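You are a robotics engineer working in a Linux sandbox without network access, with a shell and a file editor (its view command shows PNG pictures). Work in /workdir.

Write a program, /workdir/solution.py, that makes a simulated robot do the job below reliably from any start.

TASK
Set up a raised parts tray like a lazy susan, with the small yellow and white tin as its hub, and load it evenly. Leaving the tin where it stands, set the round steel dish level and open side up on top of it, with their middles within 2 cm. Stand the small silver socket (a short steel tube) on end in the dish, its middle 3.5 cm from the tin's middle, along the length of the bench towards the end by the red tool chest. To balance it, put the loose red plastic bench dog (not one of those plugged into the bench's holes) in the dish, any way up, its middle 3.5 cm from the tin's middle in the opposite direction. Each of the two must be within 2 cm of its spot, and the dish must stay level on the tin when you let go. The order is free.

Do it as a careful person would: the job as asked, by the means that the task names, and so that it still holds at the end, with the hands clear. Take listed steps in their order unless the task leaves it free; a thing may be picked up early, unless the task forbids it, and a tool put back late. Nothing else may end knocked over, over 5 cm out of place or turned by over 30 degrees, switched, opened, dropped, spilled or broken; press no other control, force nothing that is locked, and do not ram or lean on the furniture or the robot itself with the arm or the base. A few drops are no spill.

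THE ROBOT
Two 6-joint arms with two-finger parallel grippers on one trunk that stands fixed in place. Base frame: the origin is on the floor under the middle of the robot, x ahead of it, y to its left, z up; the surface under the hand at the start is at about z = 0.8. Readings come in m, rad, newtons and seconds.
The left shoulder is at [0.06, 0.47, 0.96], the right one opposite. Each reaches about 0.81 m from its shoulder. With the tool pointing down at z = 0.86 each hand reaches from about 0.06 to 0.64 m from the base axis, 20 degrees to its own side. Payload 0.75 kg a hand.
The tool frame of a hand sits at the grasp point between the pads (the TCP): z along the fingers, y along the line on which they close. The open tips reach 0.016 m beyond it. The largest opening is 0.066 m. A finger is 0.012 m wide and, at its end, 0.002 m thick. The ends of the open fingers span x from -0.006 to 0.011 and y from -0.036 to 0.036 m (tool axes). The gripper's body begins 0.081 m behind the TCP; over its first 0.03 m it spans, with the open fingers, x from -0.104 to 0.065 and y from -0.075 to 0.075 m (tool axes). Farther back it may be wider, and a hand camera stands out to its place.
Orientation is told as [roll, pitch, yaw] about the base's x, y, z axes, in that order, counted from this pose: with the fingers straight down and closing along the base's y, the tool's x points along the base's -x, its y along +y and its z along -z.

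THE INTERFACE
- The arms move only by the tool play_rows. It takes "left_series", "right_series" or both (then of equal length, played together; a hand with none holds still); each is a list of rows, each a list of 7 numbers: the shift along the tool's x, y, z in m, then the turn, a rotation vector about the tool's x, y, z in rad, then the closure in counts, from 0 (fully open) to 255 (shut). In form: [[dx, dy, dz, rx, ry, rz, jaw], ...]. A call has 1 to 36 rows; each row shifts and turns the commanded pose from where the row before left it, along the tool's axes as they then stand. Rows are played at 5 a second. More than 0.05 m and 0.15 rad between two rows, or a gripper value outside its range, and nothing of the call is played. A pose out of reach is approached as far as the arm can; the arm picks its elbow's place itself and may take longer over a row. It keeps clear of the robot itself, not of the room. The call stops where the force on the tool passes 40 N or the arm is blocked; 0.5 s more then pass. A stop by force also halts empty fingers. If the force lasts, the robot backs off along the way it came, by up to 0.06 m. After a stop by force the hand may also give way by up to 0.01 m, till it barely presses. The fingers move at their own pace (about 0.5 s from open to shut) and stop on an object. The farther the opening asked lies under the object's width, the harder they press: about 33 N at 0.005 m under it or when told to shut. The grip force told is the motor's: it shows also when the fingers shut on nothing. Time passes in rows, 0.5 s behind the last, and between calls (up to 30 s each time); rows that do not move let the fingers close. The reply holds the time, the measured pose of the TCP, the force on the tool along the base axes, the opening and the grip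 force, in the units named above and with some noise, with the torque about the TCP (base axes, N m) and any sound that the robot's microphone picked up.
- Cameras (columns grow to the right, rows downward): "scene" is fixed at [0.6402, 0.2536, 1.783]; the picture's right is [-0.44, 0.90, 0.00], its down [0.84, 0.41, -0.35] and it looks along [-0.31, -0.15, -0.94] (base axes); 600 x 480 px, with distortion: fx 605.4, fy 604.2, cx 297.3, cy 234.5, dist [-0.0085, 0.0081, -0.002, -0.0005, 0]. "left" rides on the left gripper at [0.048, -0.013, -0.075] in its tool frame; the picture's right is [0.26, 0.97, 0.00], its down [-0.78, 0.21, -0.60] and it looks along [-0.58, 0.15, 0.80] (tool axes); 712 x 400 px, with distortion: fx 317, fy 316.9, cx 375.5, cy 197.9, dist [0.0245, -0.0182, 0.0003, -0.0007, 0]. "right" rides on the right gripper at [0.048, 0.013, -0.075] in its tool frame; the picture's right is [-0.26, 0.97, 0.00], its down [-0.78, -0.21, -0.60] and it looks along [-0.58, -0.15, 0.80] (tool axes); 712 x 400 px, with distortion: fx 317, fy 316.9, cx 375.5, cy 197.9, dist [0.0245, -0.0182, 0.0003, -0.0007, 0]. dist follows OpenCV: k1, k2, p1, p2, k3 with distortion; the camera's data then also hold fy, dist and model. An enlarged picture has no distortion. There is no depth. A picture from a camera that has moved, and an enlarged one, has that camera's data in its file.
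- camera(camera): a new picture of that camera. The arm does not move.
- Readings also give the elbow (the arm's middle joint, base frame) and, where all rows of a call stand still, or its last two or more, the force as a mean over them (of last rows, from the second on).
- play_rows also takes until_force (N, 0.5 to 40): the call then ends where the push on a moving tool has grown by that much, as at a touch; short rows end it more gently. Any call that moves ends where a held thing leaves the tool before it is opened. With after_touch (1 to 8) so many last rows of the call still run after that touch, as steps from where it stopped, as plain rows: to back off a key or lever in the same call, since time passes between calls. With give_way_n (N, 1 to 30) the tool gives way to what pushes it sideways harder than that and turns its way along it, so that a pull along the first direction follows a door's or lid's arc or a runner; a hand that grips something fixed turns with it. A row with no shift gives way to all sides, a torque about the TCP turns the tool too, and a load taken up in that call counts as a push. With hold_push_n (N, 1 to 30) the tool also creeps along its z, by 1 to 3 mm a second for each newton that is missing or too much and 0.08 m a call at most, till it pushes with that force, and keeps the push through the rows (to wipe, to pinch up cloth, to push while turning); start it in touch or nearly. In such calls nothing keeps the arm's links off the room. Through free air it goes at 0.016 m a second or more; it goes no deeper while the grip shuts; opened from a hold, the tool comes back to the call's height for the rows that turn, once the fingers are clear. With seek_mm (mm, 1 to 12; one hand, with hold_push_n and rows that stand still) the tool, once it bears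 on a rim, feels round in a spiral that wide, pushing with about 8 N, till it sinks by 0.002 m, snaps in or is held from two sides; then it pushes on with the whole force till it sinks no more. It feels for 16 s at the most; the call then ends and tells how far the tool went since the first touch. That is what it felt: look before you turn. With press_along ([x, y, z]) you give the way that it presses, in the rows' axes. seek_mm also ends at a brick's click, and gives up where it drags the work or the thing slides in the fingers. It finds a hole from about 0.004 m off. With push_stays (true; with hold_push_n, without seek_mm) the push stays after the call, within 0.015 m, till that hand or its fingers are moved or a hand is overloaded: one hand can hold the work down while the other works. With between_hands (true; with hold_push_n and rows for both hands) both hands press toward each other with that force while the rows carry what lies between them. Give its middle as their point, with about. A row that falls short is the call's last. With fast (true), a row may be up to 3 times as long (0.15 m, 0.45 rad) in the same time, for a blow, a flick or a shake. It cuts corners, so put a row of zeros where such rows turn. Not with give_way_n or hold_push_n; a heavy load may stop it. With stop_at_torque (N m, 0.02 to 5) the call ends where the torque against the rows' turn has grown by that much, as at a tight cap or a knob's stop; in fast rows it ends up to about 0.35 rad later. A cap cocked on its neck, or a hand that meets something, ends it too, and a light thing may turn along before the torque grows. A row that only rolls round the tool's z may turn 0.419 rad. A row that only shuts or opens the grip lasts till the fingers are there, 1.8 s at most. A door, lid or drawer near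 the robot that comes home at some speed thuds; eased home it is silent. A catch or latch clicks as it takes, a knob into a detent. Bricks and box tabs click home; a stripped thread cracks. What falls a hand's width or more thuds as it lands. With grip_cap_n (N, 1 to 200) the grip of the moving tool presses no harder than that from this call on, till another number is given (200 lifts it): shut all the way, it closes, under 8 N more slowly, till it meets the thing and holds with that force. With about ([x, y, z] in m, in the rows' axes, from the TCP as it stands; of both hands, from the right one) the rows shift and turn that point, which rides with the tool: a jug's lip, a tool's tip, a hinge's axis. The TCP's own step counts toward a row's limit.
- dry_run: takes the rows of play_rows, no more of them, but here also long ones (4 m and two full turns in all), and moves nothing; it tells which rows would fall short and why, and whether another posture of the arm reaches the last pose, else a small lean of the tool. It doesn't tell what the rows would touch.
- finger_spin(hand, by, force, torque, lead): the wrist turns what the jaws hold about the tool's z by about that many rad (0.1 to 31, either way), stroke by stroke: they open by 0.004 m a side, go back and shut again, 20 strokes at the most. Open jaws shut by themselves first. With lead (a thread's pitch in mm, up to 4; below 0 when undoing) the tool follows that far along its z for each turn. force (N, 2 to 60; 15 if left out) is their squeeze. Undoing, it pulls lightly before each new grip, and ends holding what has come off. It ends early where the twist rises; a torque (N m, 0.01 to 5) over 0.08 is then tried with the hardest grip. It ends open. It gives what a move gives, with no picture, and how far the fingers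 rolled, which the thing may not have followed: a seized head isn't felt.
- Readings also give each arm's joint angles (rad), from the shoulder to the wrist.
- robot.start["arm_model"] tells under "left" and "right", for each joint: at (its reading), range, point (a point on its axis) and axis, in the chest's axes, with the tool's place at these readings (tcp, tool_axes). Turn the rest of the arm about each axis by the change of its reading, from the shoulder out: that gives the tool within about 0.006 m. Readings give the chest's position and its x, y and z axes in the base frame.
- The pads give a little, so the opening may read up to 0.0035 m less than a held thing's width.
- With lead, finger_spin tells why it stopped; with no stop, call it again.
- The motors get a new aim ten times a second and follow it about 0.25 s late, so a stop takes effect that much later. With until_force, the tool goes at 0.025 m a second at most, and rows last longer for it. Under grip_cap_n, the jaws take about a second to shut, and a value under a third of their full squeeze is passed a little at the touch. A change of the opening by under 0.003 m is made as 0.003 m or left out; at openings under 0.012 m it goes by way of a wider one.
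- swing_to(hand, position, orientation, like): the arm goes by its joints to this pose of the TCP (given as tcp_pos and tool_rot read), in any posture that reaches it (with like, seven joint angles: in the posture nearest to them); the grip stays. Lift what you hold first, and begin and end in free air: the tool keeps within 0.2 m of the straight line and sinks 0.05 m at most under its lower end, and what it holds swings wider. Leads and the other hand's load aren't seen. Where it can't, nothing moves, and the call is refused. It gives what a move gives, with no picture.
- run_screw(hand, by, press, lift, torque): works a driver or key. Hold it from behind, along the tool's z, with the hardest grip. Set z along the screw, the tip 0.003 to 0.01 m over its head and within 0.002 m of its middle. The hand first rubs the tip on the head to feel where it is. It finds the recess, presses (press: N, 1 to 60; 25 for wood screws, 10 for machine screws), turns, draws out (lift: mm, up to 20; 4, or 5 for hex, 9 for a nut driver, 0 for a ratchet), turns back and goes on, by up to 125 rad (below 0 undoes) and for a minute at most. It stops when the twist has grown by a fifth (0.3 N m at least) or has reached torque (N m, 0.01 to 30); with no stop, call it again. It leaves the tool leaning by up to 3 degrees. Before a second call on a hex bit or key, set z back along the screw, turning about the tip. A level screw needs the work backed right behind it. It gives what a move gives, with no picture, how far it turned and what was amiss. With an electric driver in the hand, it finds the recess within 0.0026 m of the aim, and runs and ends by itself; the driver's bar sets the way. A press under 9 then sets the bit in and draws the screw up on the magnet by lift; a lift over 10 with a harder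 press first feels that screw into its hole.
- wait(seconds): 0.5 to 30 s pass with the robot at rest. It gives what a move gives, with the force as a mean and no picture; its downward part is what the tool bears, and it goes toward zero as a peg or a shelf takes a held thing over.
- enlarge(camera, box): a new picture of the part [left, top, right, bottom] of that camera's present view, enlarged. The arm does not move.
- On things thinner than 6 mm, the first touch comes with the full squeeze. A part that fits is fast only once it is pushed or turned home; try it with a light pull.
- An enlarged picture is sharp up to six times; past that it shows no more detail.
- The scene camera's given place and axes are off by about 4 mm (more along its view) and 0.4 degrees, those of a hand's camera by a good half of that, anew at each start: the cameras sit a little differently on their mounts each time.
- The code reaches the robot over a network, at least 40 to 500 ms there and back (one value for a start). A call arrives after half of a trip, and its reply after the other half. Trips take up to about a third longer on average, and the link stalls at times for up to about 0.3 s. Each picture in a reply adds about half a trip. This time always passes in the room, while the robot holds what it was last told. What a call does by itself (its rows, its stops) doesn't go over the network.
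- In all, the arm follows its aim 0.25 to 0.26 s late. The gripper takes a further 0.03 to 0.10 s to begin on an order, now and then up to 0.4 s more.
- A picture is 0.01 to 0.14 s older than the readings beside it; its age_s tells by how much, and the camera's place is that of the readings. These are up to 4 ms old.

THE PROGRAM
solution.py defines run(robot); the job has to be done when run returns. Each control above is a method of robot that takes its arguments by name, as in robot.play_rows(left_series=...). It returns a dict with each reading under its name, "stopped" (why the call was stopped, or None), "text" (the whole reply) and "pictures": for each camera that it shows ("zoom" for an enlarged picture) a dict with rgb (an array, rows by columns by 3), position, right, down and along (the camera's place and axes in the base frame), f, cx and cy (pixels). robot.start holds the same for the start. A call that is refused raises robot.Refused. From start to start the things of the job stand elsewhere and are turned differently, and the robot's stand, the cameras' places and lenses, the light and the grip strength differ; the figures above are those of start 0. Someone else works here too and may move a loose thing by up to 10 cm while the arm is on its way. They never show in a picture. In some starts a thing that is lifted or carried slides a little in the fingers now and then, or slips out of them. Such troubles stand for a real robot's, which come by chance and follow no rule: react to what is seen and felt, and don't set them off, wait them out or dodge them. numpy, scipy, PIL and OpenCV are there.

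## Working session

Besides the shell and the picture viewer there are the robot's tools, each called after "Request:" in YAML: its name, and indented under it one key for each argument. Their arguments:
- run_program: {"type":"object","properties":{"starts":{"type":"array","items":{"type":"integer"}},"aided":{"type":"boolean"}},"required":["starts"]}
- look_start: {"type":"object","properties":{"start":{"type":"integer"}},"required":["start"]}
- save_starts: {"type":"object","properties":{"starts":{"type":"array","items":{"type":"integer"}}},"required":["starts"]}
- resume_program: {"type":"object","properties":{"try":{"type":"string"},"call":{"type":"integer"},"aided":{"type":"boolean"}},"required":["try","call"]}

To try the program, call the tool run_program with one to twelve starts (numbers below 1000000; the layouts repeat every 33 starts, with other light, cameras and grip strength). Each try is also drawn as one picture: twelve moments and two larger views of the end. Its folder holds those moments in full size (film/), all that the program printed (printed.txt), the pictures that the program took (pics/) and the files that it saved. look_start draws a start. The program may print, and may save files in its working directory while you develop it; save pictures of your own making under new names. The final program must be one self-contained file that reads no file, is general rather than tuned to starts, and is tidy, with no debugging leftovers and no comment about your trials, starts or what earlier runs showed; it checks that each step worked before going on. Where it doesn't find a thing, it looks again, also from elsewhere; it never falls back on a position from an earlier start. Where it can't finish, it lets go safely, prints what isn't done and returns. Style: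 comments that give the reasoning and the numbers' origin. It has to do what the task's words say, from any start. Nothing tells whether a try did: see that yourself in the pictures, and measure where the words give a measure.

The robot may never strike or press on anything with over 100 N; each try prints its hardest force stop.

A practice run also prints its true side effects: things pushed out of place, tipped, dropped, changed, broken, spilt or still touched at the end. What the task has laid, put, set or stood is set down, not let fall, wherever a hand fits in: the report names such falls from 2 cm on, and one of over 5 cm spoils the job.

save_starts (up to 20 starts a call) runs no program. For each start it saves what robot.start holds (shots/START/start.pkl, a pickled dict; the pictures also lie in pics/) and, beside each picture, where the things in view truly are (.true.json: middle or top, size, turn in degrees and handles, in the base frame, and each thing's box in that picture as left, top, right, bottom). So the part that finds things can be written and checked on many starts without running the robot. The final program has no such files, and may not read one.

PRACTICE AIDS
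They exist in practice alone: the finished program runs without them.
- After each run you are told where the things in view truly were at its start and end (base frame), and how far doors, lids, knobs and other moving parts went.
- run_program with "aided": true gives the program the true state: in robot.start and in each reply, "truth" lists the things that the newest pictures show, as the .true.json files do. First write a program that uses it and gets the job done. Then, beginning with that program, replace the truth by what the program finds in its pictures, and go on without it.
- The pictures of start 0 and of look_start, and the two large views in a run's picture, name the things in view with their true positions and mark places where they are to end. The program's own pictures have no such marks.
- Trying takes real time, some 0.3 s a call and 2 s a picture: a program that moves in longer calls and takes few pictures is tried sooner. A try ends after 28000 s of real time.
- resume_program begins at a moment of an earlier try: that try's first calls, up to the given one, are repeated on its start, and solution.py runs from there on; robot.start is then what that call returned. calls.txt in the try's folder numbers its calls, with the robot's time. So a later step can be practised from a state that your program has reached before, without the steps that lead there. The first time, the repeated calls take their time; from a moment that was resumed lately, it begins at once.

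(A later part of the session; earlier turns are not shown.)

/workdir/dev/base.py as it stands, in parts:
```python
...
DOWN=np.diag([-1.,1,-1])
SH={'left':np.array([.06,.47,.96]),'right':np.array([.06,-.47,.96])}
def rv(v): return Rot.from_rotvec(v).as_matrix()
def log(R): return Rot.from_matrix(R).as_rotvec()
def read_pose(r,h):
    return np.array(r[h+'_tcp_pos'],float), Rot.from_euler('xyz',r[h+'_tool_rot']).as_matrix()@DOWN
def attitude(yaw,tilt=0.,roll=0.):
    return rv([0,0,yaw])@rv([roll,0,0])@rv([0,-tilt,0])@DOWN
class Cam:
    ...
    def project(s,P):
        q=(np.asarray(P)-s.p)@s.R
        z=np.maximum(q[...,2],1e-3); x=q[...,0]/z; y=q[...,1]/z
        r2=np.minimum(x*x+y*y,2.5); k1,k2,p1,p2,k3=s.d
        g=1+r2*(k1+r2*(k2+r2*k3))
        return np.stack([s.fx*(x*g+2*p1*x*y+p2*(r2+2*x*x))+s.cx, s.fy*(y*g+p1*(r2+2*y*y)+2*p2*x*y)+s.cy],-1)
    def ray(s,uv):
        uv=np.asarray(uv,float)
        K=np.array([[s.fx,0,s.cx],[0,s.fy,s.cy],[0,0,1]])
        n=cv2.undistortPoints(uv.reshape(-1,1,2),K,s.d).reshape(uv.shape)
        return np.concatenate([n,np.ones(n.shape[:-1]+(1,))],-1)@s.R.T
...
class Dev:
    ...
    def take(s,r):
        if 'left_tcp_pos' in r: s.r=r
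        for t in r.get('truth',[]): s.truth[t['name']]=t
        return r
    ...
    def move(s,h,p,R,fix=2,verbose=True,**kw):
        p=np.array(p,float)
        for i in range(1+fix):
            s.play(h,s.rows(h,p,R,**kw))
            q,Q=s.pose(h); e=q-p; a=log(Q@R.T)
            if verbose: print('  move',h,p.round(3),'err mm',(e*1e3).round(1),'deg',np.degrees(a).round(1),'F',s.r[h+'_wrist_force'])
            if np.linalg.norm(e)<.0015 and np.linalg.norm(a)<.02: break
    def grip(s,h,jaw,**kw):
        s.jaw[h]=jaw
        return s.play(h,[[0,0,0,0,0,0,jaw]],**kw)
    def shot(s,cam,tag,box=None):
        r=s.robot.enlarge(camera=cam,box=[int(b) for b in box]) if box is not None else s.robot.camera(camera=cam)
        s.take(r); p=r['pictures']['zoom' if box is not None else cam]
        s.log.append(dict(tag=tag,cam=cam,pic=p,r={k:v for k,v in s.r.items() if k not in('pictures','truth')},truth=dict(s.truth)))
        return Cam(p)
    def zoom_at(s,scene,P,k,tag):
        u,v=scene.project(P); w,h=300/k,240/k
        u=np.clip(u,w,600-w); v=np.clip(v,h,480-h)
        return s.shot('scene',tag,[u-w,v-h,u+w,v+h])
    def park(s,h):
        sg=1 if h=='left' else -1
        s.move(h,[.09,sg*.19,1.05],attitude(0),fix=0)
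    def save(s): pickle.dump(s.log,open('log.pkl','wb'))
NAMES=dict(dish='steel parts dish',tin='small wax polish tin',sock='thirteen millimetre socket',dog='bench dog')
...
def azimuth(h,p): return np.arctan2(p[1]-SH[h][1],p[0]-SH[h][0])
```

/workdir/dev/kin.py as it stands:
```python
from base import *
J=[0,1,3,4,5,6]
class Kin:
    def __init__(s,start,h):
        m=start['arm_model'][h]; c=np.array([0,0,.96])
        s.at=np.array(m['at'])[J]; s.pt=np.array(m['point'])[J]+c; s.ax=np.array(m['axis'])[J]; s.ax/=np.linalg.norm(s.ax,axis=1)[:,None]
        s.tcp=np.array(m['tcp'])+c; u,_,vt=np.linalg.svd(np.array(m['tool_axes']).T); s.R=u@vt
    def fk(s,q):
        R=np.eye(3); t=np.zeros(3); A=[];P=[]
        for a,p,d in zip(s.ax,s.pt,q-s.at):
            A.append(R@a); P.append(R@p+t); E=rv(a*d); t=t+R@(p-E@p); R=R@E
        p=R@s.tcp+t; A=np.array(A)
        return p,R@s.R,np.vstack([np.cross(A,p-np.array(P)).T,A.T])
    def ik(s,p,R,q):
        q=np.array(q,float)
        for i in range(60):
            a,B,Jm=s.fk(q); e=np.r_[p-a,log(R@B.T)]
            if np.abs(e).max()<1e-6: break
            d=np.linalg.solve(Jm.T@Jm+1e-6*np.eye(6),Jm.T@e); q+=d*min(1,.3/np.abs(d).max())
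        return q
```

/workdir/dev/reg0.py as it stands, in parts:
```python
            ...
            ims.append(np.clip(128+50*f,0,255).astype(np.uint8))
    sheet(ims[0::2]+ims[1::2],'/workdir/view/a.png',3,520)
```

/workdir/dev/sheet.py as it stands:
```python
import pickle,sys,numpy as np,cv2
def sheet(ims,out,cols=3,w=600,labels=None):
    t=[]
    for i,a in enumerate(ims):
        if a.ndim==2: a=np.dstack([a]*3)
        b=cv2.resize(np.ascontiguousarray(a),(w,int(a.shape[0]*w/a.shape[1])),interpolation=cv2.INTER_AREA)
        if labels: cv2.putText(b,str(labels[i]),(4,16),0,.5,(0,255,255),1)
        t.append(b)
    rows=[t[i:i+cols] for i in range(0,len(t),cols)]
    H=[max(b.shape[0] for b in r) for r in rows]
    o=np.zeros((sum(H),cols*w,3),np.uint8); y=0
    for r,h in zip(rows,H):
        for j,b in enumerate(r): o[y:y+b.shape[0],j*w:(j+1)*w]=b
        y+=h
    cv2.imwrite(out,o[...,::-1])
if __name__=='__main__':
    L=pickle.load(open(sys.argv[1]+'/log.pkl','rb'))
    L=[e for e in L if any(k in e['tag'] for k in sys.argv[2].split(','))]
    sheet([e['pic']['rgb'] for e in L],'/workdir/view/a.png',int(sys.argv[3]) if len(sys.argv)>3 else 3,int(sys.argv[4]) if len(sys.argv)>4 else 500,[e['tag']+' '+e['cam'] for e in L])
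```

```bash
cd /workdir && cat > dev/fric.py <<'EOF'
import sys; sys.path.insert(0,'/workdir/dev')
from kin import *
for run in sys.argv[1:]:
    am,out=pickle.load(open(run+'/log.pkl','rb'))
    for h in ('right','left'):
        K=Kin({'arm_model':am},h); prev=K.at.copy(); prevc=prev.copy(); E=[];S=[];Q=[]
        for n,o in enumerate([o for o in out if o['h']==h]):
            q=np.array(o['r'][h+'_joint angles'])[J]; p,R=read_pose(o['r'],h)
            qq=K.ik(p,R,q); qc=K.ik(*o['cmd'],q)
            e=qc-qq; dq=qq-prev
            if n<17 and h=='right' and run==sys.argv[1]: print(f"{o['tag']:6s}",'fkerr',((K.fk(q)[0]-p)*1e3).round(1),'e',(e*1e3).round(0),'dq',(dq*1e3).round(0),'perr',((p-o['cmd'][0])*1e3).round(1))
            E.append(e);S.append(dq);Q.append(qq); prev=qq
        E=np.array(E)*1e3;S=np.array(S);Q=np.array(Q)
        print(run,h)
        for j in range(6):
            a=E[S[:,j]>.004,j]; b=E[S[:,j]<-.004,j]
            print('  j',j,'+: %.1f sd %.1f (n%d)'%(a.mean(),a.std(),len(a)),' -: %.1f sd %.1f (n%d)'%(b.mean(),b.std(),len(b)))
EOF
python3 dev/fric.py runs/004_start1 runs/004_start2
```

```text
big    fkerr [-0.2 -0.3  0. ] e [ -2. -19.  -4.  -1.   6.  -6.] dq [-127.  -52.  328.    1. -274. -726.] perr [ -0.2   1.6 -10.6]
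down   fkerr [-0.2  0.3  0.3] e [-1. -6.  2. -1.  1. -3.] dq [  -1.   -2.  111.    0. -121.   -3.] perr [-0.3  0.9 -2.5]
small  fkerr [-0.4  0.3  0. ] e [-0. -3.  1. -2.  3. -3.] dq [ -1.  -1.   8.   0. -11.  -1.] perr [-0.   1.  -1.3]
small  fkerr [-0.5  0.  -0.2] e [-1. -2.  5. -0.  1. -4.] dq [ 1.  0.  3. -1. -7.  1.] perr [0.3 1.6 0.8]
small  fkerr [-0.6 -0.1 -0.3] e [-1.  0.  4. -0.  1. -4.] dq [-0. -0.  9.  0. -9. -0.] perr [0.1 1.2 1.2]
small  fkerr [-0.7  0.1 -0.2] e [-1.  2.  8. -0. -2. -3.] dq [-0.  0.  3. -0. -6. -0.] perr [0.5 1.6 3.2]
small  fkerr [-0.7  0.6  0. ] e [ 0.  5.  3. -2.  2. -2.] dq [ -1.  -1.  12.   1. -13.  -1.] perr [0.6 1.2 3.3]
up     fkerr [-0.   0.1  0.3] e [  0. -15. -17.  -1.  14.  -2.] dq [  -0.    1. -167.   -0.  193.    0.] perr [  0.1   0.2 -12.4]
big    fkerr [ 0.1 -0.4  0.4] e [  4.   7.  -9. -16.  -8.   4.] dq [-514.  127. -163.   15. -407. -362.] perr [-3.2 -0.9  0.1]
down   fkerr [ 0.1 -0.5 -0.4] e [  4.  14.  -5. -17.  -1.   3.] dq [   0.   -2.  121.    1. -137.    1.] perr [-1.4  0.   6.3]
small  fkerr [ 0.4 -0.  -0.1] e [  4.  13.  -2. -17.  -2.   4.] dq [-1.  2.  5.  0. -8. -1.] perr [-0.8 -0.1  6.8]
small  fkerr [ 0.1 -0.2  0.2] e [  4.  11.   2. -17.  -5.   4.] dq [ 0.  3.  3.  0. -6. -0.] perr [-0.4  0.1  7.2]
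small  fkerr [ 0.2 -0.3  0.2] e [  4.  11.   4. -17.  -4.   4.] dq [ 0.  2.  5. -0. -9.  0.] perr [-0.   0.5  7.8]
small  fkerr [ 0.1 -0.2  0.2] e [  5.   7.   8. -19.  -6.   6.] dq [-1.  5.  4.  2. -7. -2.] perr [0.5 0.5 6.8]
small  fkerr [ 0.1 -0.3 -0.3] e [  5.   7.  10. -19.  -8.   6.] dq [ 0.  2.  5. -0. -7.  0.] perr [0.6 0.7 7.2]
up     fkerr [ 0.2 -0.   0.1] e [  4.  -5. -13. -16.   4.   2.] dq [   0.    2. -177.   -2.  198.    4.] perr [-1.2 -0.1 -7.8]
big    fkerr [-0.2 -0.3 -0.9] e [  7. -38.  19. -15.  -2.   4.] dq [ 75. -47. 115.  -2.  25.  -2.] perr [  4.6   0.9 -15.1]
runs/004_start1 right
  j 0 +: 6.4 sd 3.2 (n6)  -: 0.6 sd 2.4 (n3)
  j 1 +: 11.9 sd 4.2 (n11)  -: -15.1 sd 15.7 (n11)
  j 2 +: 6.5 sd 5.1 (n41)  -: -13.4 sd 3.8 (n10)
  j 3 +: -17.5 sd 1.4 (n2)  -: -2.0 sd 7.2 (n2)
  j 4 +: 6.4 sd 3.9 (n12)  -: -4.1 sd 3.2 (n45)
  j 5 +: 4.9 sd 1.7 (n2)  -: 3.4 sd 4.8 (n6)
runs/004_start1 left
  j 0 +: 1.0 sd 2.4 (n5)  -: -2.0 sd 3.4 (n6)
  j 1 +: 5.8 sd 5.5 (n17)  -: -19.4 sd 11.6 (n8)
  j 2 +: 5.0 sd 5.7 (n44)  -: -9.1 sd 5.0 (n11)
  j 3 +: -5.4 sd 0.0 (n1)  -: 7.6 sd 4.1 (n4)
  j 4 +: 3.4 sd 4.8 (n11)  -: -4.1 sd 3.7 (n46)
  j 5 +: 0.7 sd 5.0 (n4)  -: -4.8 sd 3.7 (n8)
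runs/004_start2 right
  j 0 +: 4.4 sd 3.6 (n8)  -: -1.4 sd 0.0 (n2)
  j 1 +: 12.6 sd 3.5 (n12)  -: -18.3 sd 14.9 (n8)
  j 2 +: 9.6 sd 4.1 (n40)  -: -11.1 sd 4.6 (n11)
  j 3 +: -9.3 sd 2.2 (n2)  -: 1.5 sd 5.4 (n2)
  j 4 +: 4.3 sd 4.0 (n13)  -: -6.3 sd 2.4 (n44)
  j 5 +: 5.5 sd 3.9 (n4)  -: 1.0 sd 5.8 (n5)
runs/004_start2 left
  j 0 +: 2.3 sd 3.7 (n5)  -: 0.3 sd 3.2 (n4)
  j 1 +: 10.7 sd 5.0 (n12)  -: -16.0 sd 7.4 (n9)
  j 2 +: 2.8 sd 4.7 (n42)  -: -9.1 sd 7.5 (n12)
  j 3 +: -7.2 sd 5.1 (n3)  -: 5.1 sd 5.8 (n3)
  j 4 +: 5.0 sd 4.2 (n10)  -: -2.3 sd 4.1 (n46)
  j 5 +: 6.3 sd 4.1 (n5)  -: -1.5 sd 4.8 (n7)
```

```bash
cd /workdir && cat > dev/fric.py <<'EOF'
import sys; sys.path.insert(0,'/workdir/dev')
from kin import *
from scipy.optimize import least_squares
np.set_printoptions(linewidth=200,suppress=True)
for run in sys.argv[1:]:
    am,out=pickle.load(open(run+'/log.pkl','rb'))
    st=pickle.load(open('shots/%s/start.pkl'%run.split('start')[1],'rb'))
    for h in ('right','left'):
        K=Kin({'arm_model':am},h); O=[o for o in out if o['h']==h]
        p0,R0=read_pose(st,h)
        Q=[];T=[];Js=[];D=[]
        for o in O:
            q=np.array(o['r'][h+'_joint angles'])[J]; p,R=read_pose(o['r'],h); q=K.ik(p,R,q); Jm=K.fk(q)[2]
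            Q.append(q); Js.append(Jm); T.append(Jm.T@np.r_[o['r'][h+'_wrist_force'],o['r'][h+'_wrist_torque']]); D.append((p,R))
        Q=np.array(Q);T=np.array(T)
        def errs(x):
            E=rv(x[:3]); 
            return np.array([np.linalg.solve(Jm,np.r_[p0+x[3:6]+E@(o['cmd'][0]-p0)-p,log(E@o['cmd'][1]@R.T)]) for o,Jm,(p,R) in zip(O,Js,D)])
        f=lambda x:((errs(x)-T*x[6:12])*1e3).ravel()
        x=least_squares(f,np.zeros(12),loss='soft_l1').x; E=errs(x)*1e3
        print(run,h,'init rot',x[:3].round(4),'read',st[h+'_tool_rot'],'pos',(x[3:6]*1e3).round(1),'kp',(-1/x[6:]).round(0),'res',f(x).reshape(-1,6).std(0).round(1))
        S=np.diff(np.vstack([K.at,Q]),axis=0)
        for j in range(6):
            a=E[S[:,j]>.004,j]; b=E[S[:,j]<-.004,j]
            print('  j',j,'+: %.1f sd %.1f (n%d)'%(a.mean(),a.std(),len(a)),' -: %.1f sd %.1f (n%d)'%(b.mean(),b.std(),len(b)))
        if run==sys.argv[1] and h=='right':
            for o,e,s,t,q in list(zip(O,E,S,T,Q))[8:34]: print(f"{o['tag']:6s}",e.round(0),(s*1e3).round(0),(t*x[6:]*1e3).round(0),q[1:3].round(2))
EOF
python3 dev/fric.py runs/004_start1 runs/004_start2
```

```text
runs/004_start1 right init rot [0.0109 0.0026 0.0002] read [-0.014, 0.007, 0.002] pos [-0.1 -0.7  4.8] kp [  339.   467.   524.    76. -1058.    27.] res [ 2.1 13.2  5.7  4.1  5.4  2.2]
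  j 0 +: 2.2 sd 2.4 (n6)  -: -3.2 sd 2.4 (n3)
  j 1 +: 7.1 sd 2.5 (n11)  -: -20.8 sd 14.9 (n11)
  j 2 +: 5.6 sd 5.6 (n41)  -: -13.9 sd 3.8 (n10)
  j 3 +: -5.7 sd 2.0 (n2)  -: 4.8 sd 4.3 (n2)
  j 4 +: 7.9 sd 4.2 (n12)  -: -2.4 sd 3.3 (n45)
  j 5 +: 0.9 sd 0.6 (n2)  -: -2.2 sd 3.9 (n6)
big    [  0.   4. -10.  -4.  -7.   0.] [-514.  127. -163.   15. -407. -362.] [ 0. -3. -9.  1.  4.  1.] [0.61 0.93]
down   [ 1. 11. -6. -4.  1. -1.] [   0.   -2.  121.    1. -137.    1.] [-0.  8.  7. -1. -1. -0.] [0.61 1.05]
small  [ 2.  9. -2. -4. -1. -0.] [-1.  2.  5.  0. -8. -1.] [-1.  7.  6. -1. -1. -0.] [0.61 1.05]
small  [ 2.  8.  2. -4. -3. -0.] [ 0.  3.  3.  0. -6. -0.] [ 1.  9.  7.  1. -1. -1.] [0.61 1.06]
small  [ 1.  7.  4. -4. -3. -1.] [ 0.  2.  5. -0. -9.  0.] [ 1.  8.  7.  1. -1.  1.] [0.62 1.06]
small  [ 2.  4.  8. -6. -5.  1.] [-1.  5.  4.  2. -7. -2.] [-2.  7.  6. -3. -1. -1.] [0.62 1.06]
small  [ 2.  3. 10. -6. -7.  1.] [ 0.  2.  5. -0. -7.  0.] [ 0.  7.  6. -0. -1.  0.] [0.62 1.07]
up     [  0.  -9. -13.  -4.   5.  -1.] [   0.    2. -177.   -2.  198.    4.] [ -1.  -8. -11.  -1.   4.  -1.] [0.62 0.89]
big    [  4. -43.  20.  -2.  -1.  -0.] [ 75. -47. 115.  -2.  25.  -2.] [ 1.  3. 13.  0. -5.  1.] [0.58 1.01]
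down   [  1. -27.   8.  -2.  -6.  -3.] [   3.   -6.  127.   -0. -122.    2.] [ 1.  3. 11.  0. -4. -1.] [0.57 1.14]
small  [  1. -24.   6.  -1.  -5.  -3.] [  0.  -1.   9.  -0. -10.   0.] [ 1.  4. 11.  0. -4. -1.] [0.57 1.15]
small  [  1. -23.   5.  -1.  -3.  -4.] [ -1.   1.   8.  -0. -11.   0.] [-0.  5. 11. -2. -4.  1.] [0.57 1.15]
small  [  1. -21.   6.  -1.  -4.  -4.] [ 0. -0.  7. -0. -7.  0.] [ 1.  4. 10.  0. -3. -1.] [0.57 1.16]
small  [  1. -20.   8.  -2.  -7.  -2.] [ 0.  1.  5.  1. -6. -2.] [ 1.  6. 11.  0. -3. -0.] [0.57 1.16]
small  [  1. -17.  10.  -2.  -7.  -2.] [ 0. -1.  5. -0. -9.  0.] [ 1.  6. 10.  1. -3. -0.] [0.57 1.17]
up     [ -0. -31. -15.  -2.   7.  -3.] [  -1.   -5. -160.   -1.  190.    2.] [ -0. -10.  -7.  -1.   1.  -1.] [0.57 1.01]
big    [  4. -22.   9.   1.   7.   2.] [ 270. -537.  737.   -4.  113.  -46.] [ 1.  2. 10.  5. -3.  2.] [0.03 1.75]
down   [ 2. 11.  7.  2. -6.  0.] [   3.    1.   97.   -1. -117.    1.] [-0.  4.  5.  1. -0.  1.] [0.03 1.84]
small  [ 3. 10.  6.  2. -1.  1.] [ -0.   4.   8.   0. -14.  -1.] [ 0.  5.  5.  2. -0.  3.] [0.03 1.85]
small  [ 2. 10.  6.  2. -3.  0.] [ 1.  3.  7. -0. -8.  1.] [-1.  4.  5. -1. -0.  1.] [0.04 1.86]
small  [ 2. 12.  5.  2. -5.  0.] [ 0.  2.  7.  0. -8.  0.] [-0.  5.  5.  1. -0.  0.] [0.04 1.87]
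small  [ 1. 12.  4.  2. -1. -0.] [  1.   4.   7.   0. -13.   1.] [-0.  5.  4.  1. -0.  3.] [0.04 1.87]
small  [ 2. 11.  7.  2. -4.  0.] [-0.  4.  3.  0. -7. -0.] [ 1.  4.  5.  3. -0.  1.] [0.05 1.88]
up     [  2. -16. -17.   1.  11.   2.] [  -2.  -30. -129.   -0.  197.   -1.] [-1. -6. -5. -1. -0. -1.] [0.02 1.75]
big    [  1.  11. -16.   2.   9.   2.] [  30.  249. -338.   -1.   63.  237.] [  1.  -5. -11.   2.   3.   2.] [0.27 1.41]
down   [ 1.  6. 11.  2. -6.  0.] [   1.   28.   74.    1. -110.    1.] [ 0.  6.  5.  1. -0. -0.] [0.29 1.48]
runs/004_start1 left init rot [-0.0003 -0.0035  0.0006] read [0.005, 0.009, -0.002] pos [-0.4  0.8  2.4] kp [784. 874. 378. 247. 971.  13.] res [2.7 9.6 5.  3.5 4.7 4.3]
  j 0 +: 2.2 sd 1.5 (n5)  -: -3.1 sd 3.1 (n6)
  j 1 +: 0.1 sd 5.5 (n17)  -: -24.7 sd 12.5 (n8)
  j 2 +: 4.6 sd 5.6 (n44)  -: -9.6 sd 4.4 (n11)
  j 3 +: -6.3 sd 0.0 (n1)  -: 4.8 sd 3.7 (n4)
  j 4 +: 6.8 sd 4.5 (n11)  -: -0.9 sd 3.3 (n46)
  j 5 +: 2.7 sd 3.3 (n4)  -: -4.8 sd 3.5 (n8)
runs/004_start2 right init rot [ 0.0083 -0.0005  0.0006] read [-0.011, 0.007, 0.003] pos [-0.3  0.2  4.2] kp [ 420.  539.  440.   71. -575.   67.] res [ 2.  13.8  4.2  3.4  4.7  3.1]
  j 0 +: 2.8 sd 2.8 (n8)  -: -3.6 sd 0.4 (n2)
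  j 1 +: 7.1 sd 2.7 (n12)  -: -24.1 sd 15.0 (n8)
  j 2 +: 6.6 sd 4.5 (n40)  -: -14.5 sd 5.3 (n11)
  j 3 +: -1.4 sd 2.4 (n2)  -: 4.5 sd 2.8 (n2)
  j 4 +: 7.8 sd 4.3 (n13)  -: -2.7 sd 2.5 (n44)
  j 5 +: 3.1 sd 3.1 (n4)  -: -2.2 sd 5.1 (n5)
runs/004_start2 left init rot [-0.0084 -0.0029  0.0008] read [0.01, 0.007, -0.002] pos [-0.2  0.2  3.4] kp [ 1043.   603.   749. -1413.  8778.    18.] res [2.5 9.2 5.1 3.  4.9 3.9]
  j 0 +: 2.2 sd 2.8 (n5)  -: -2.4 sd 3.2 (n4)
  j 1 +: 4.6 sd 4.7 (n12)  -: -22.7 sd 7.3 (n9)
  j 2 +: 1.6 sd 4.5 (n42)  -: -10.3 sd 7.2 (n12)
  j 3 +: -1.5 sd 4.2 (n3)  -: 5.4 sd 2.7 (n3)
  j 4 +: 5.3 sd 4.0 (n10)  -: -1.8 sd 3.8 (n46)
  j 5 +: 5.9 sd 2.7 (n5)  -: -3.0 sd 4.6 (n7)
```

```bash
cd /workdir && cat > dev/fric.py <<'EOF'
import sys; sys.path.insert(0,'/workdir/dev')
from kin import *
np.set_printoptions(linewidth=200,suppress=True)
im=np.full((900,1500,3),255,np.uint8)
for ri,run in enumerate(sys.argv[1:]):
    am,out=pickle.load(open(run+'/log.pkl','rb'))
    st=pickle.load(open('shots/%s/start.pkl'%run.split('start')[1],'rb'))
    for h in ('right','left'):
        K=Kin({'arm_model':am},h); O=[o for o in out if o['h']==h]
        p0,R0=read_pose(st,h); E=DOWN@R0.T; prev=K.at
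        for o in O:
            q=np.array(o['r'][h+'_joint angles'])[J]; p,R=read_pose(o['r'],h); q=K.ik(p,R,q)
            qc=K.ik(p0+[0,0,.003]+E@(o['cmd'][0]-p0),E@o['cmd'][1],q); e=(qc-q)*1e3; dq=q-prev; prev=q
            r=np.hypot(*(p-SH[h])[:2])
            for j in range(6):
                col=(0,0,255) if dq[j]>.003 else (255,0,0) if dq[j]<-.003 else (170,170,170)
                c=(int((j%3)*500+(r-.25)*1200),int((j//3)*450+225-e[j]*4.5))
                if o['tag']=='small': cv2.circle(im,c,2,col,-1)
                else: cv2.circle(im,c,5,col,2 if h=='left' else -1)
for j in range(6):
    for v in range(-40,41,10):
        y=int((j//3)*450+225-v*4.5); cv2.line(im,((j%3)*500+30,y),((j%3)*500+490,y),(0,0,0) if v==0 else (220,220,220),1); cv2.putText(im,str(v),((j%3)*500,y),0,.4,(0,0,0))
cv2.imwrite('view/a.png',im)
EOF
python3 dev/fric.py runs/004_start1 runs/004_start2
```

```text
(no output)
```

View /workdir/view/a.png

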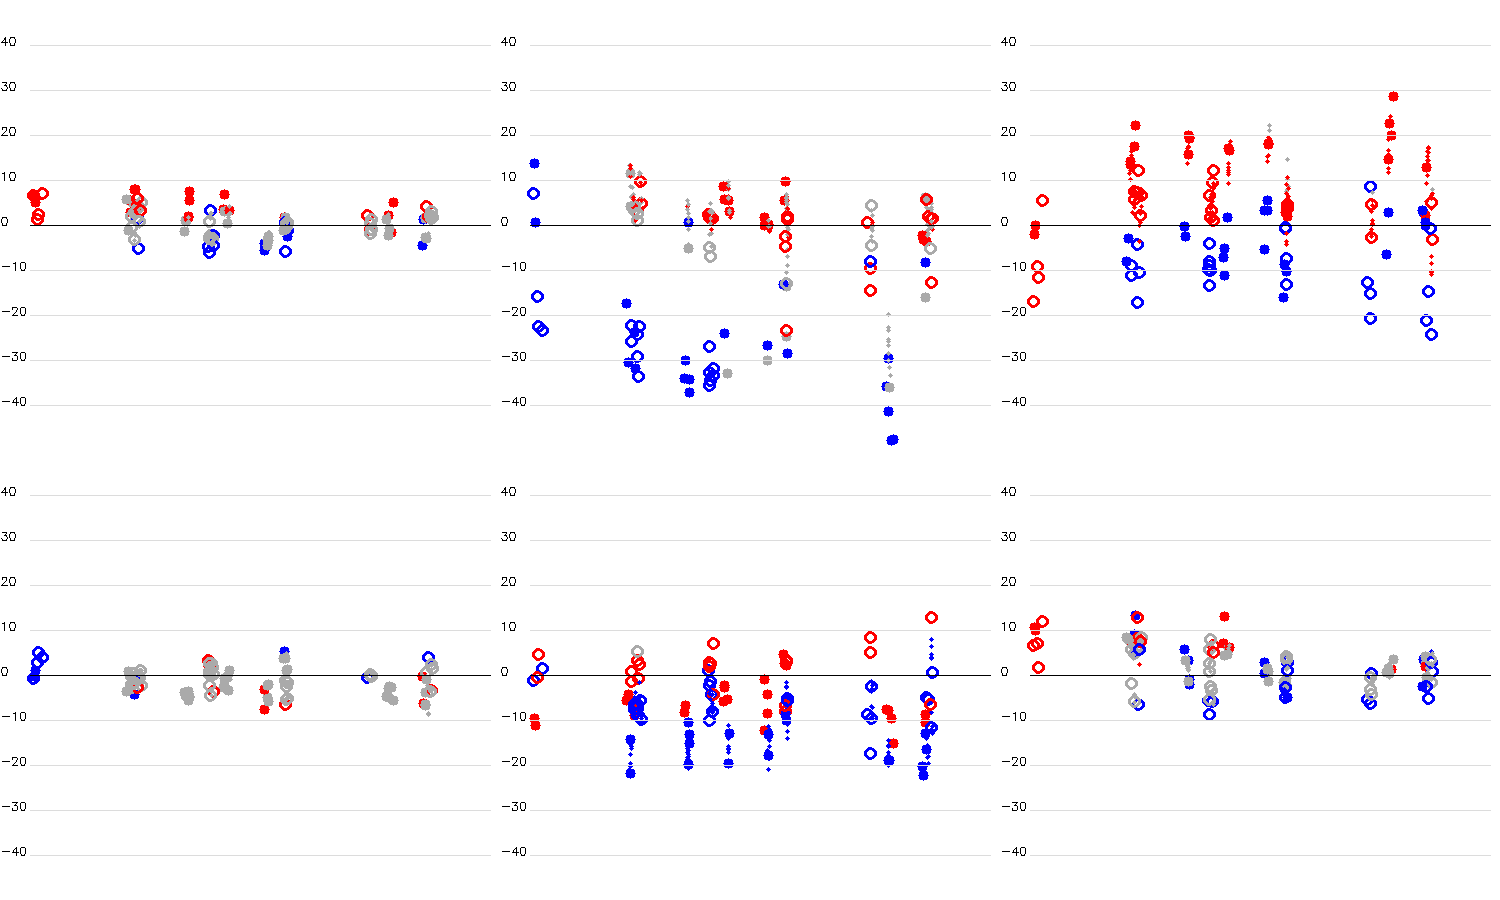

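```bash
cd /workdir && cat > solution.py <<'EOF'
import sys; sys.path.insert(0,'/workdir/dev')
from kin import *
def run(robot):
    d=Dev(robot)
    d.park('left'); d.park('right')
    sc=d.shot('scene','scene')
    P={k:np.array(d.truth[n]['centre']) for k,n in NAMES.items()}
    for k in P: d.zoom_at(sc,P[k],2.5,'ref_'+k)
    h='right'; p=np.array([.47,-.08,1.02]); az=azimuth(h,p)
    # tool square to the scene camera's line of sight
    v=sc.p-p; v/=np.linalg.norm(v); z=np.array([np.cos(az),np.sin(az),0]); z-=v*(z@v); z/=np.linalg.norm(z)
    x=-v; R=np.array([x,np.cross(z,x),z]).T
    d.move(h,p,attitude(az,.6),fix=0,verbose=False)
    d.move(h,p,R,verbose=False); d.zoom_at(sc,p-.06*z,2.5,'grip_yz')
    d.grip(h,255); d.zoom_at(sc,p-.06*z,2.5,'grip_yz_shut'); d.shot(h,'shut'); d.grip(h,0)
    d.move(h,p,R@rv([0,0,np.pi/2]),verbose=False); d.zoom_at(sc,p-.06*z,2.5,'grip_xz')
    d.move(h,p,R,verbose=False,fix=0)
    for k in('sock','dog'):
        az=azimuth(h,P[k]); u=np.array([np.cos(az),np.sin(az),0])
        d.move(h,P[k]-.05*u+[0,0,.14],attitude(az,.5),fix=0,verbose=False)
        d.move(h,P[k]-.05*u+[0,0,.05],attitude(az,.5),verbose=False); c=d.shot(h,'side_'+k)
        uu,vv=c.project(P[k]); d.shot(h,'sidez_'+k,[uu-120,max(vv-70,0),uu+120,max(vv-70,0)+140])
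        d.move(h,P[k]-.05*u+[0,0,.14],attitude(az,.5),fix=0,verbose=False)
    for j in (0,50,100,150,200,230,245,255):
        d.grip(h,j); print(j,d.r['right_width'],d.r['right_finger_force'])
    d.save()
EOF
```

```text
(no output)
```

Request:
run_program:
  starts: [2]
  aided: true

```text
start 2: the program crashed; ended at 27 s after 27 calls; force stops 0; side effects: none; picture: runs/005_start2/film.png
truly, at the start (base frame, m): steel parts dish middle [0.434, 0.326, 0.821], turned -11.0 degrees; small wax polish tin middle [0.335, 0.044, 0.836], turned -90.0 degrees; thirteen millimetre socket middle [0.491, -0.207, 0.814], turned 2.0 degrees; bench dog middle [0.453, -0.124, 0.82], turned -46.0 degrees; left vice crank middle [0.353, -0.001, 0.739], turned to 0.0 degrees (shut -144.0, open 4680.0); marker cap middle [0.605, 0.215, 0.81], turned 5.0 degrees; marker pen middle [0.6, 0.266, 0.809], turned 5.0 degrees; vice jaw middle [0.676, -0.317, 0.789], slid to 0.0 (shut -0.002, open 0.065)
truly, at the end (base frame, m): steel parts dish middle [0.434, 0.326, 0.821], turned -11.0 degrees; small wax polish tin middle [0.335, 0.044, 0.836], turned -90.0 degrees; thirteen millimetre socket middle [0.491, -0.207, 0.814], turned 2.0 degrees; bench dog middle [0.453, -0.124, 0.82], turned -46.0 degrees; left vice crank middle [0.353, -0.001, 0.739], turned to 0.0 degrees (shut -144.0, open 4680.0); vice jaw middle [0.676, -0.317, 0.789], slid to 0.0 (shut -0.002, open 0.065); left seat bracket middle [0.781, -0.313, 0.816], turned -90.0 degrees; marker cap middle [0.605, 0.215, 0.81], turned 5.0 degrees; long bolt middle [0.834, -0.313, 0.806], turned 12.0 degrees; leather washer middle [0.853, -0.281, 0.803], turned -90.0 degrees
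truly, parts that move: left vice crank turns from -144 (shut) to 4680 (open) degrees: 0 at the start, 0 to 0 on the way, 0 at the end; vice jaw slides from -2 (shut) to 65 (open) mm: 0 at the start, 0 to 0 on the way, 0 at the end
  move left [0.09 0.19 1.05] err mm [ 3.  -3.6 -3.9] deg [ 0.4 -0.5 -0.2] F [0.9, -12.5, 3.0]
  move right [ 0.09 -0.19  1.05] err mm [ 1.8  2.6 -2.5] deg [-0.4 -0.5 -0.2] F [2.4, 13.7, 4.4]
Traceback (most recent call last):
  File "solution.py", line 22, in run
    uu,vv=c.project(P[k]); d.shot(h,'sidez_'+k,[uu-120,max(vv-70,0),uu+120,max(vv-70,0)+140])
                           ~~~~~~^^^^^^^^^^^^^^^^^^^^^^^^^^^^^^^^^^^^^^^^^^^^^^^^^^^^^^^^^^^^
  File "/workdir/dev/base.py", line 64, in shot
    r=s.robot.enlarge(camera=cam,box=[int(b) for b in box]) if box is not None else s.robot.camera(camera=cam)
      ~~~~~~~~~~~~~~~^^^^^^^^^^^^^^^^^^^^^^^^^^^^^^^^^^^^^^
Refused: -158 is not a number from 0 to 712
```

```bash
cd /workdir && ls runs/005_start2/pics/*.png | tr '\n' ' '; python3 -c "
import sys; sys.path.insert(0,'dev')
from sheet import *
import glob
f=sorted(glob.glob('runs/005_start2/pics/*.png'))[-5:]
sheet([cv2.imread(x)[...,::-1] for x in f],'view/a.png',3,560,[x[-14:] for x in f])
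"; cat runs/005_start2/calls.txt | tail -12
```

```text
runs/005_start2/pics/000_left.png runs/005_start2/pics/000_right.png runs/005_start2/pics/000_scene.png runs/005_start2/pics/003_scene.png runs/005_start2/pics/004_zoom.png runs/005_start2/pics/005_zoom.png runs/005_start2/pics/006_zoom.png runs/005_start2/pics/007_zoom.png runs/005_start2/pics/013_zoom.png runs/005_start2/pics/015_zoom.png runs/005_start2/pics/016_right.png runs/005_start2/pics/022_zoom.png runs/005_start2/pics/029_right.png 15 13.3 s camera
16 14.5 s play_rows
17 17.9 s play_rows
18 18.7 s play_rows
19 19.6 s play_rows
20 19.6 s enlarge
21 23.1 s play_rows
22 24.3 s play_rows
23 25.4 s play_rows
24 26.1 s play_rows
25 26.9 s play_rows
26 27.0 s camera
```

View /workdir/view/a.png

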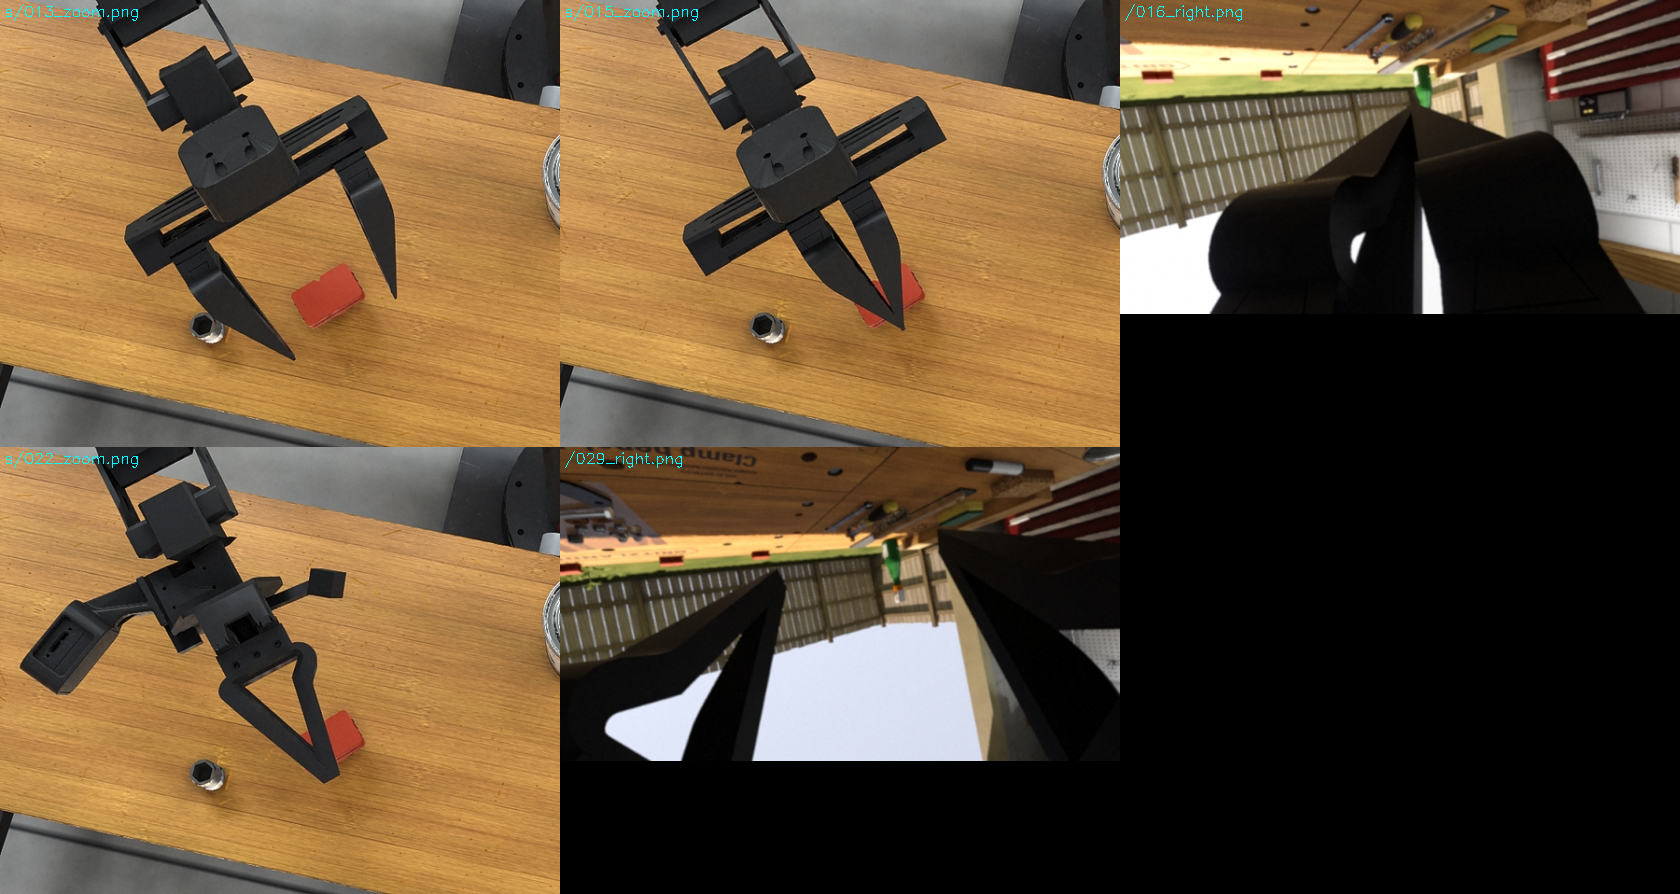

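```bash
cd /workdir && cat runs/005_start2/pics/029_right.json; echo; cat > /tmp/m.py <<'EOF'
import sys; sys.path.insert(0,'/workdir/dev')
from base import *
from sheet import sheet
def load(n):
    p=json.load(open(n+'.json')); p['rgb']=cv2.imread(n+'.png')[...,::-1]; return Cam(p)
B='runs/005_start2/pics/'
sc=load(B+'003_scene'); h='right'; p=np.array([.47,-.08,1.02]); az=azimuth(h,p)
v=sc.p-p; v/=np.linalg.norm(v); z=np.array([np.cos(az),np.sin(az),0]); z-=v*(z@v); z/=np.linalg.norm(z); x=-v; y=np.cross(z,x)
ims=[]
for n,(ta,tb),flip in(('013_zoom',((293,359),(396,298)),1),('015_zoom',((342,330),(344,329)),1),('022_zoom',((324,336),(339,327)),1)):
    c=load(B+n)
    T=[]
    for t in(ta,tb):
        d=c.ray(np.array(t)*600/560.); T.append(c.p+d*((p-c.p)@v)/(d@v))
    o=(T[0]+T[1])/2-.016*z
    print(np.linalg.norm(T[0]-T[1]),(o-p).round(4))
    A,Z=np.meshgrid(np.arange(-120,120,.4)/1e3,np.arange(-160,30,.4)/1e3)
    G=o+A[...,None]*y+Z[...,None]*z; uv=c.project(G).astype(np.float32)
    im=cv2.remap(c.rgb.copy(),uv[...,0],uv[...,1],cv2.INTER_LINEAR); im=(255*(im/255.)**.6).astype(np.uint8)
    for a in range(-120,121,20): cv2.line(im,(int((a+120)/.4),0),(int((a+120)/.4),475),(0,255,255) if a==0 else (0,120,255),1); cv2.putText(im,str(a),(int((a+120)/.4),470),0,.4,(255,255,255))
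    for a in range(-160,31,20): cv2.line(im,(0,int((a+160)/.4)),(600,int((a+160)/.4)),(0,255,255) if a==0 else (0,120,255),1); cv2.putText(im,str(a),(0,int((a+160)/.4)),0,.4,(255,255,255))
    ims.append(im)
sheet(ims,'view/a.png',3,600)
EOF
python3 /tmp/m.py
```

```text
{"position": [0.3852, -0.1902, 0.9768], "right": [-0.5152, 0.8344, 0.1959], "down": [0.0553, -0.1958, 0.9791], "along": [0.8553, 0.5152, 0.0547], "f": 317.0, "cx": 375.5, "cy": 197.9, "fy": 316.9, "dist": [0.0245, -0.0182, 0.0003, -0.0007, 0], "model": "radial", "age_s": 0.096}
0.06620571467249217 [-0.0066 -0.0025  0.0013]
0.0012368911317259675 [-0.0057 -0.0034  0.0014]
0.009633190013621513 [-0.0031 -0.0093  0.0024]
```

View /workdir/view/a.png

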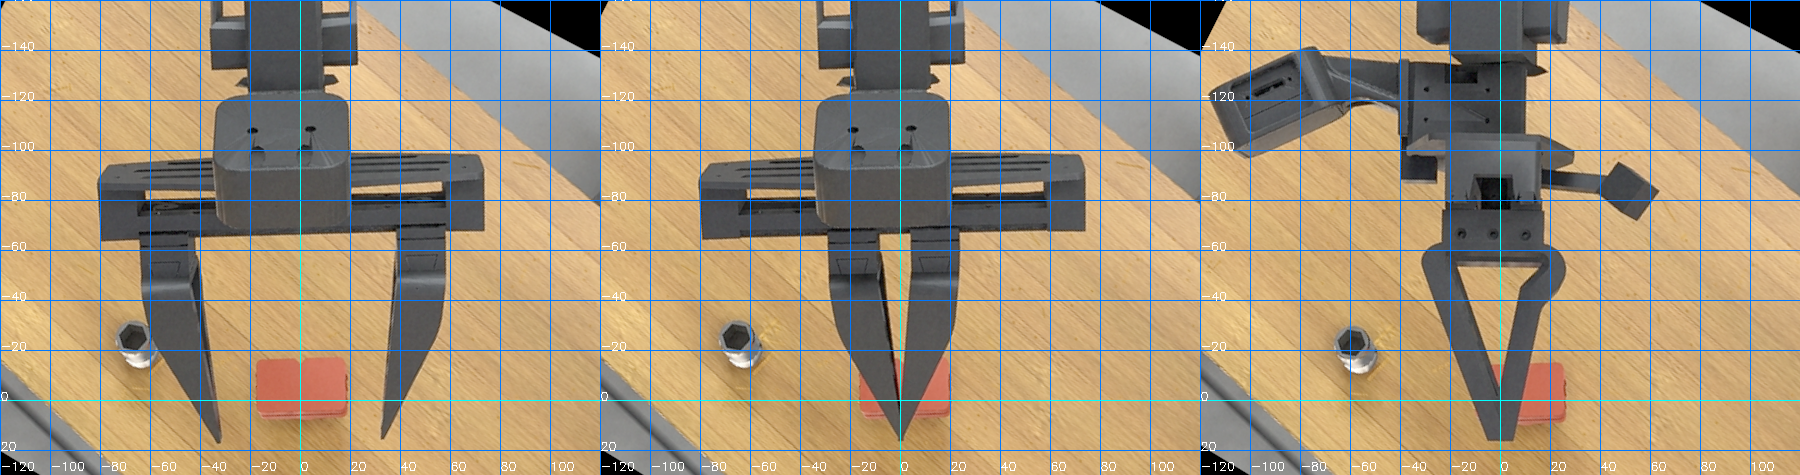

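```bash
cd /workdir && cat > /tmp/m.py <<'EOF'
import sys; sys.path.insert(0,'/workdir/dev')
from base import *
from sheet import sheet
ims=[];lab=[]
for s in (0,17,13):
    L=pickle.load(open(f'runs/003_start{s}/log.pkl','rb'))
    print(s,[(e['tag'],e['r']['time'],e['truth']['bench dog']['centre'],e['truth']['bench dog']['tilt']) for e in L if e['cam']!='scene' or e['tag']=='end'])
    for e in L:
        if e['tag'] in('zoom_dog','hover_dog','low_dog','low_sock'):
            c=Cam(e['pic']); u,v=c.project(np.array(e['truth']['bench dog']['centre']))
            if not(0<u<712 and 0<v<480): continue
            im=cv2.getRectSubPix(c.rgb,(260,260),(u,v)); im=(255*(im/255.)**.7).astype(np.uint8)
            ims.append(im); lab.append(f"{s} {e['tag']}")
sheet(ims,'view/a.png',5,300,lab)
EOF
python3 /tmp/m.py
```

```text
0 [('hover_dish', 17.8, [0.497, -0.186, 0.82], 0), ('low_dish', 21.9, [0.497, -0.186, 0.82], 0), ('hover_tin', 30.9, [0.497, -0.186, 0.82], 0), ('hover_tin', 42.8, [0.497, -0.186, 0.82], 0), ('hover_dog', 50.9, [0.497, -0.186, 0.82], 0), ('low_dog', 55.0, [0.486, -0.129, 0.814], 90), ('hover_sock', 62.8, [0.486, -0.129, 0.814], 90), ('low_sock', 66.8, [0.486, -0.129, 0.814], 90), ('end', 73.0, [0.486, -0.129, 0.814], 90)]
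17 [('hover_dish', 14.0, [0.371, -0.329, 0.82], 0), ('low_dish', 16.3, [0.371, -0.329, 0.82], 0), ('hover_tin', 25.2, [0.371, -0.329, 0.82], 0), ('hover_dog', 30.1, [0.371, -0.329, 0.82], 0), ('low_dog', 33.4, [0.299, -0.313, 0.813], 90), ('hover_sock', 40.1, [0.299, -0.313, 0.813], 90), ('low_sock', 42.5, [0.299, -0.313, 0.813], 90), ('end', 47.9, [0.299, -0.313, 0.813], 90)]
13 [('hover_dish', 12.2, [0.481, -0.298, 0.82], 0), ('low_dish', 15.2, [0.481, -0.298, 0.82], 0), ('hover_tin', 22.1, [0.481, -0.298, 0.82], 0), ('hover_tin', 33.5, [0.481, -0.298, 0.82], 0), ('hover_dog', 40.4, [0.481, -0.298, 0.82], 0), ('low_dog', 42.5, [0.481, -0.298, 0.82], 0), ('hover_sock', 48.9, [0.481, -0.298, 0.82], 0), ('low_sock', 51.9, [0.481, -0.298, 0.82], 0), ('end', 57.2, [0.481, -0.298, 0.82], 0)]
```

View /workdir/view/a.png

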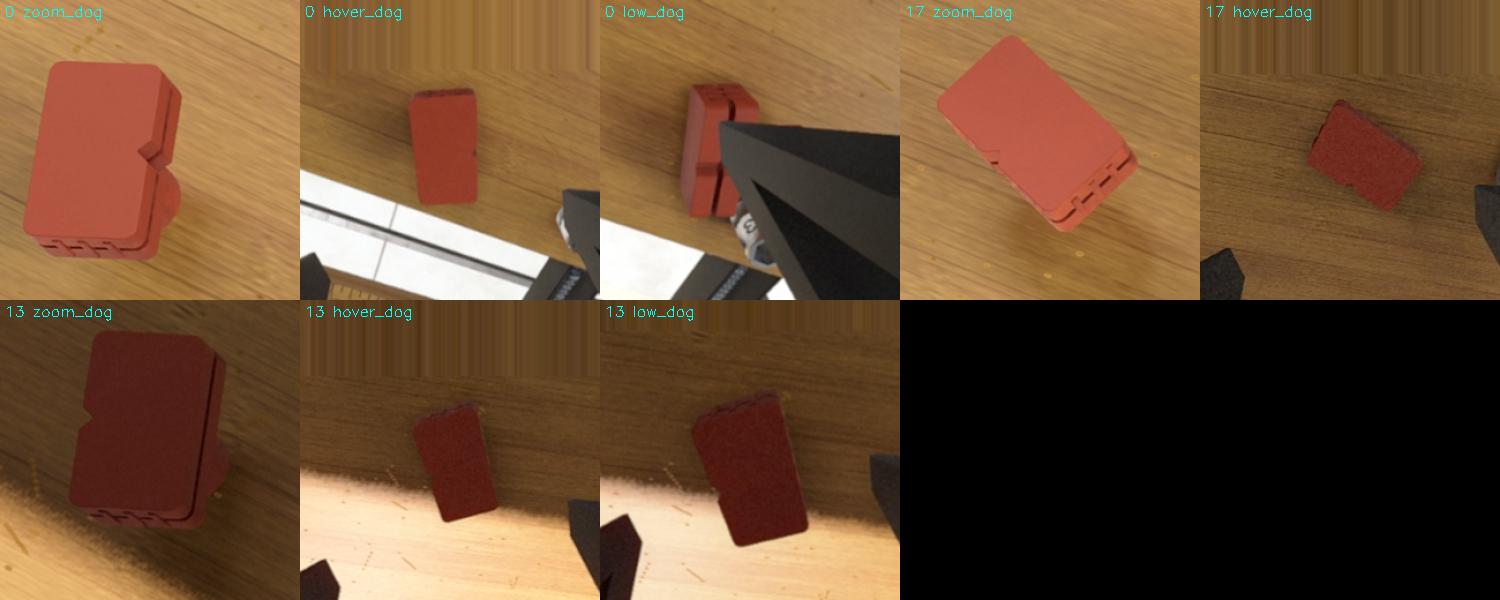

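```bash
cd /workdir && tail -2 runs/003_start17/calls.txt; cat > solution.py <<'EOF'
import sys; sys.path.insert(0,'/workdir/dev')
from kin import *
def run(robot):
    d=Dev(robot)
    d.take(robot.wait(seconds=.5))
    sc=d.shot('scene','scene')
    P={k:np.array(d.truth[n]['centre']) for k,n in NAMES.items()}
    for k in P: d.zoom_at(sc,P[k],2.5,'ref_'+k); d.zoom_at(sc,P[k],6 if k!='dish' else 4,'zoom_'+k)
    for h,k,back,z,t in(('right','dog',.03,.87,0),('right','sock',.05,.85,.4),('right','tin',.11,.90,.2),('left','dish',.10,.89,.3)):
        az=azimuth(h,P[k])+(-.5 if k=='tin' else 0); u=np.array([np.cos(az),np.sin(az),0]); p=P[k]-back*u
        d.move(h,[*p[:2],.98],attitude(az,t),fix=0,verbose=False)
        d.move(h,[*p[:2],z],attitude(az,t),verbose=False); c=d.shot(h,'side_'+k)
        d.move(h,[*p[:2],.98],attitude(az,t),fix=0,verbose=False)
        if k=='tin': d.park(h)
    for j in (0,50,100,150,200,230,245,255):
        d.grip(h,j); print(j,d.r[h+'_width'],d.r[h+'_finger_force'],end='; ')
    d.save()
EOF
```

```text
43 47.9 s play_rows
44 48.1 s camera
```

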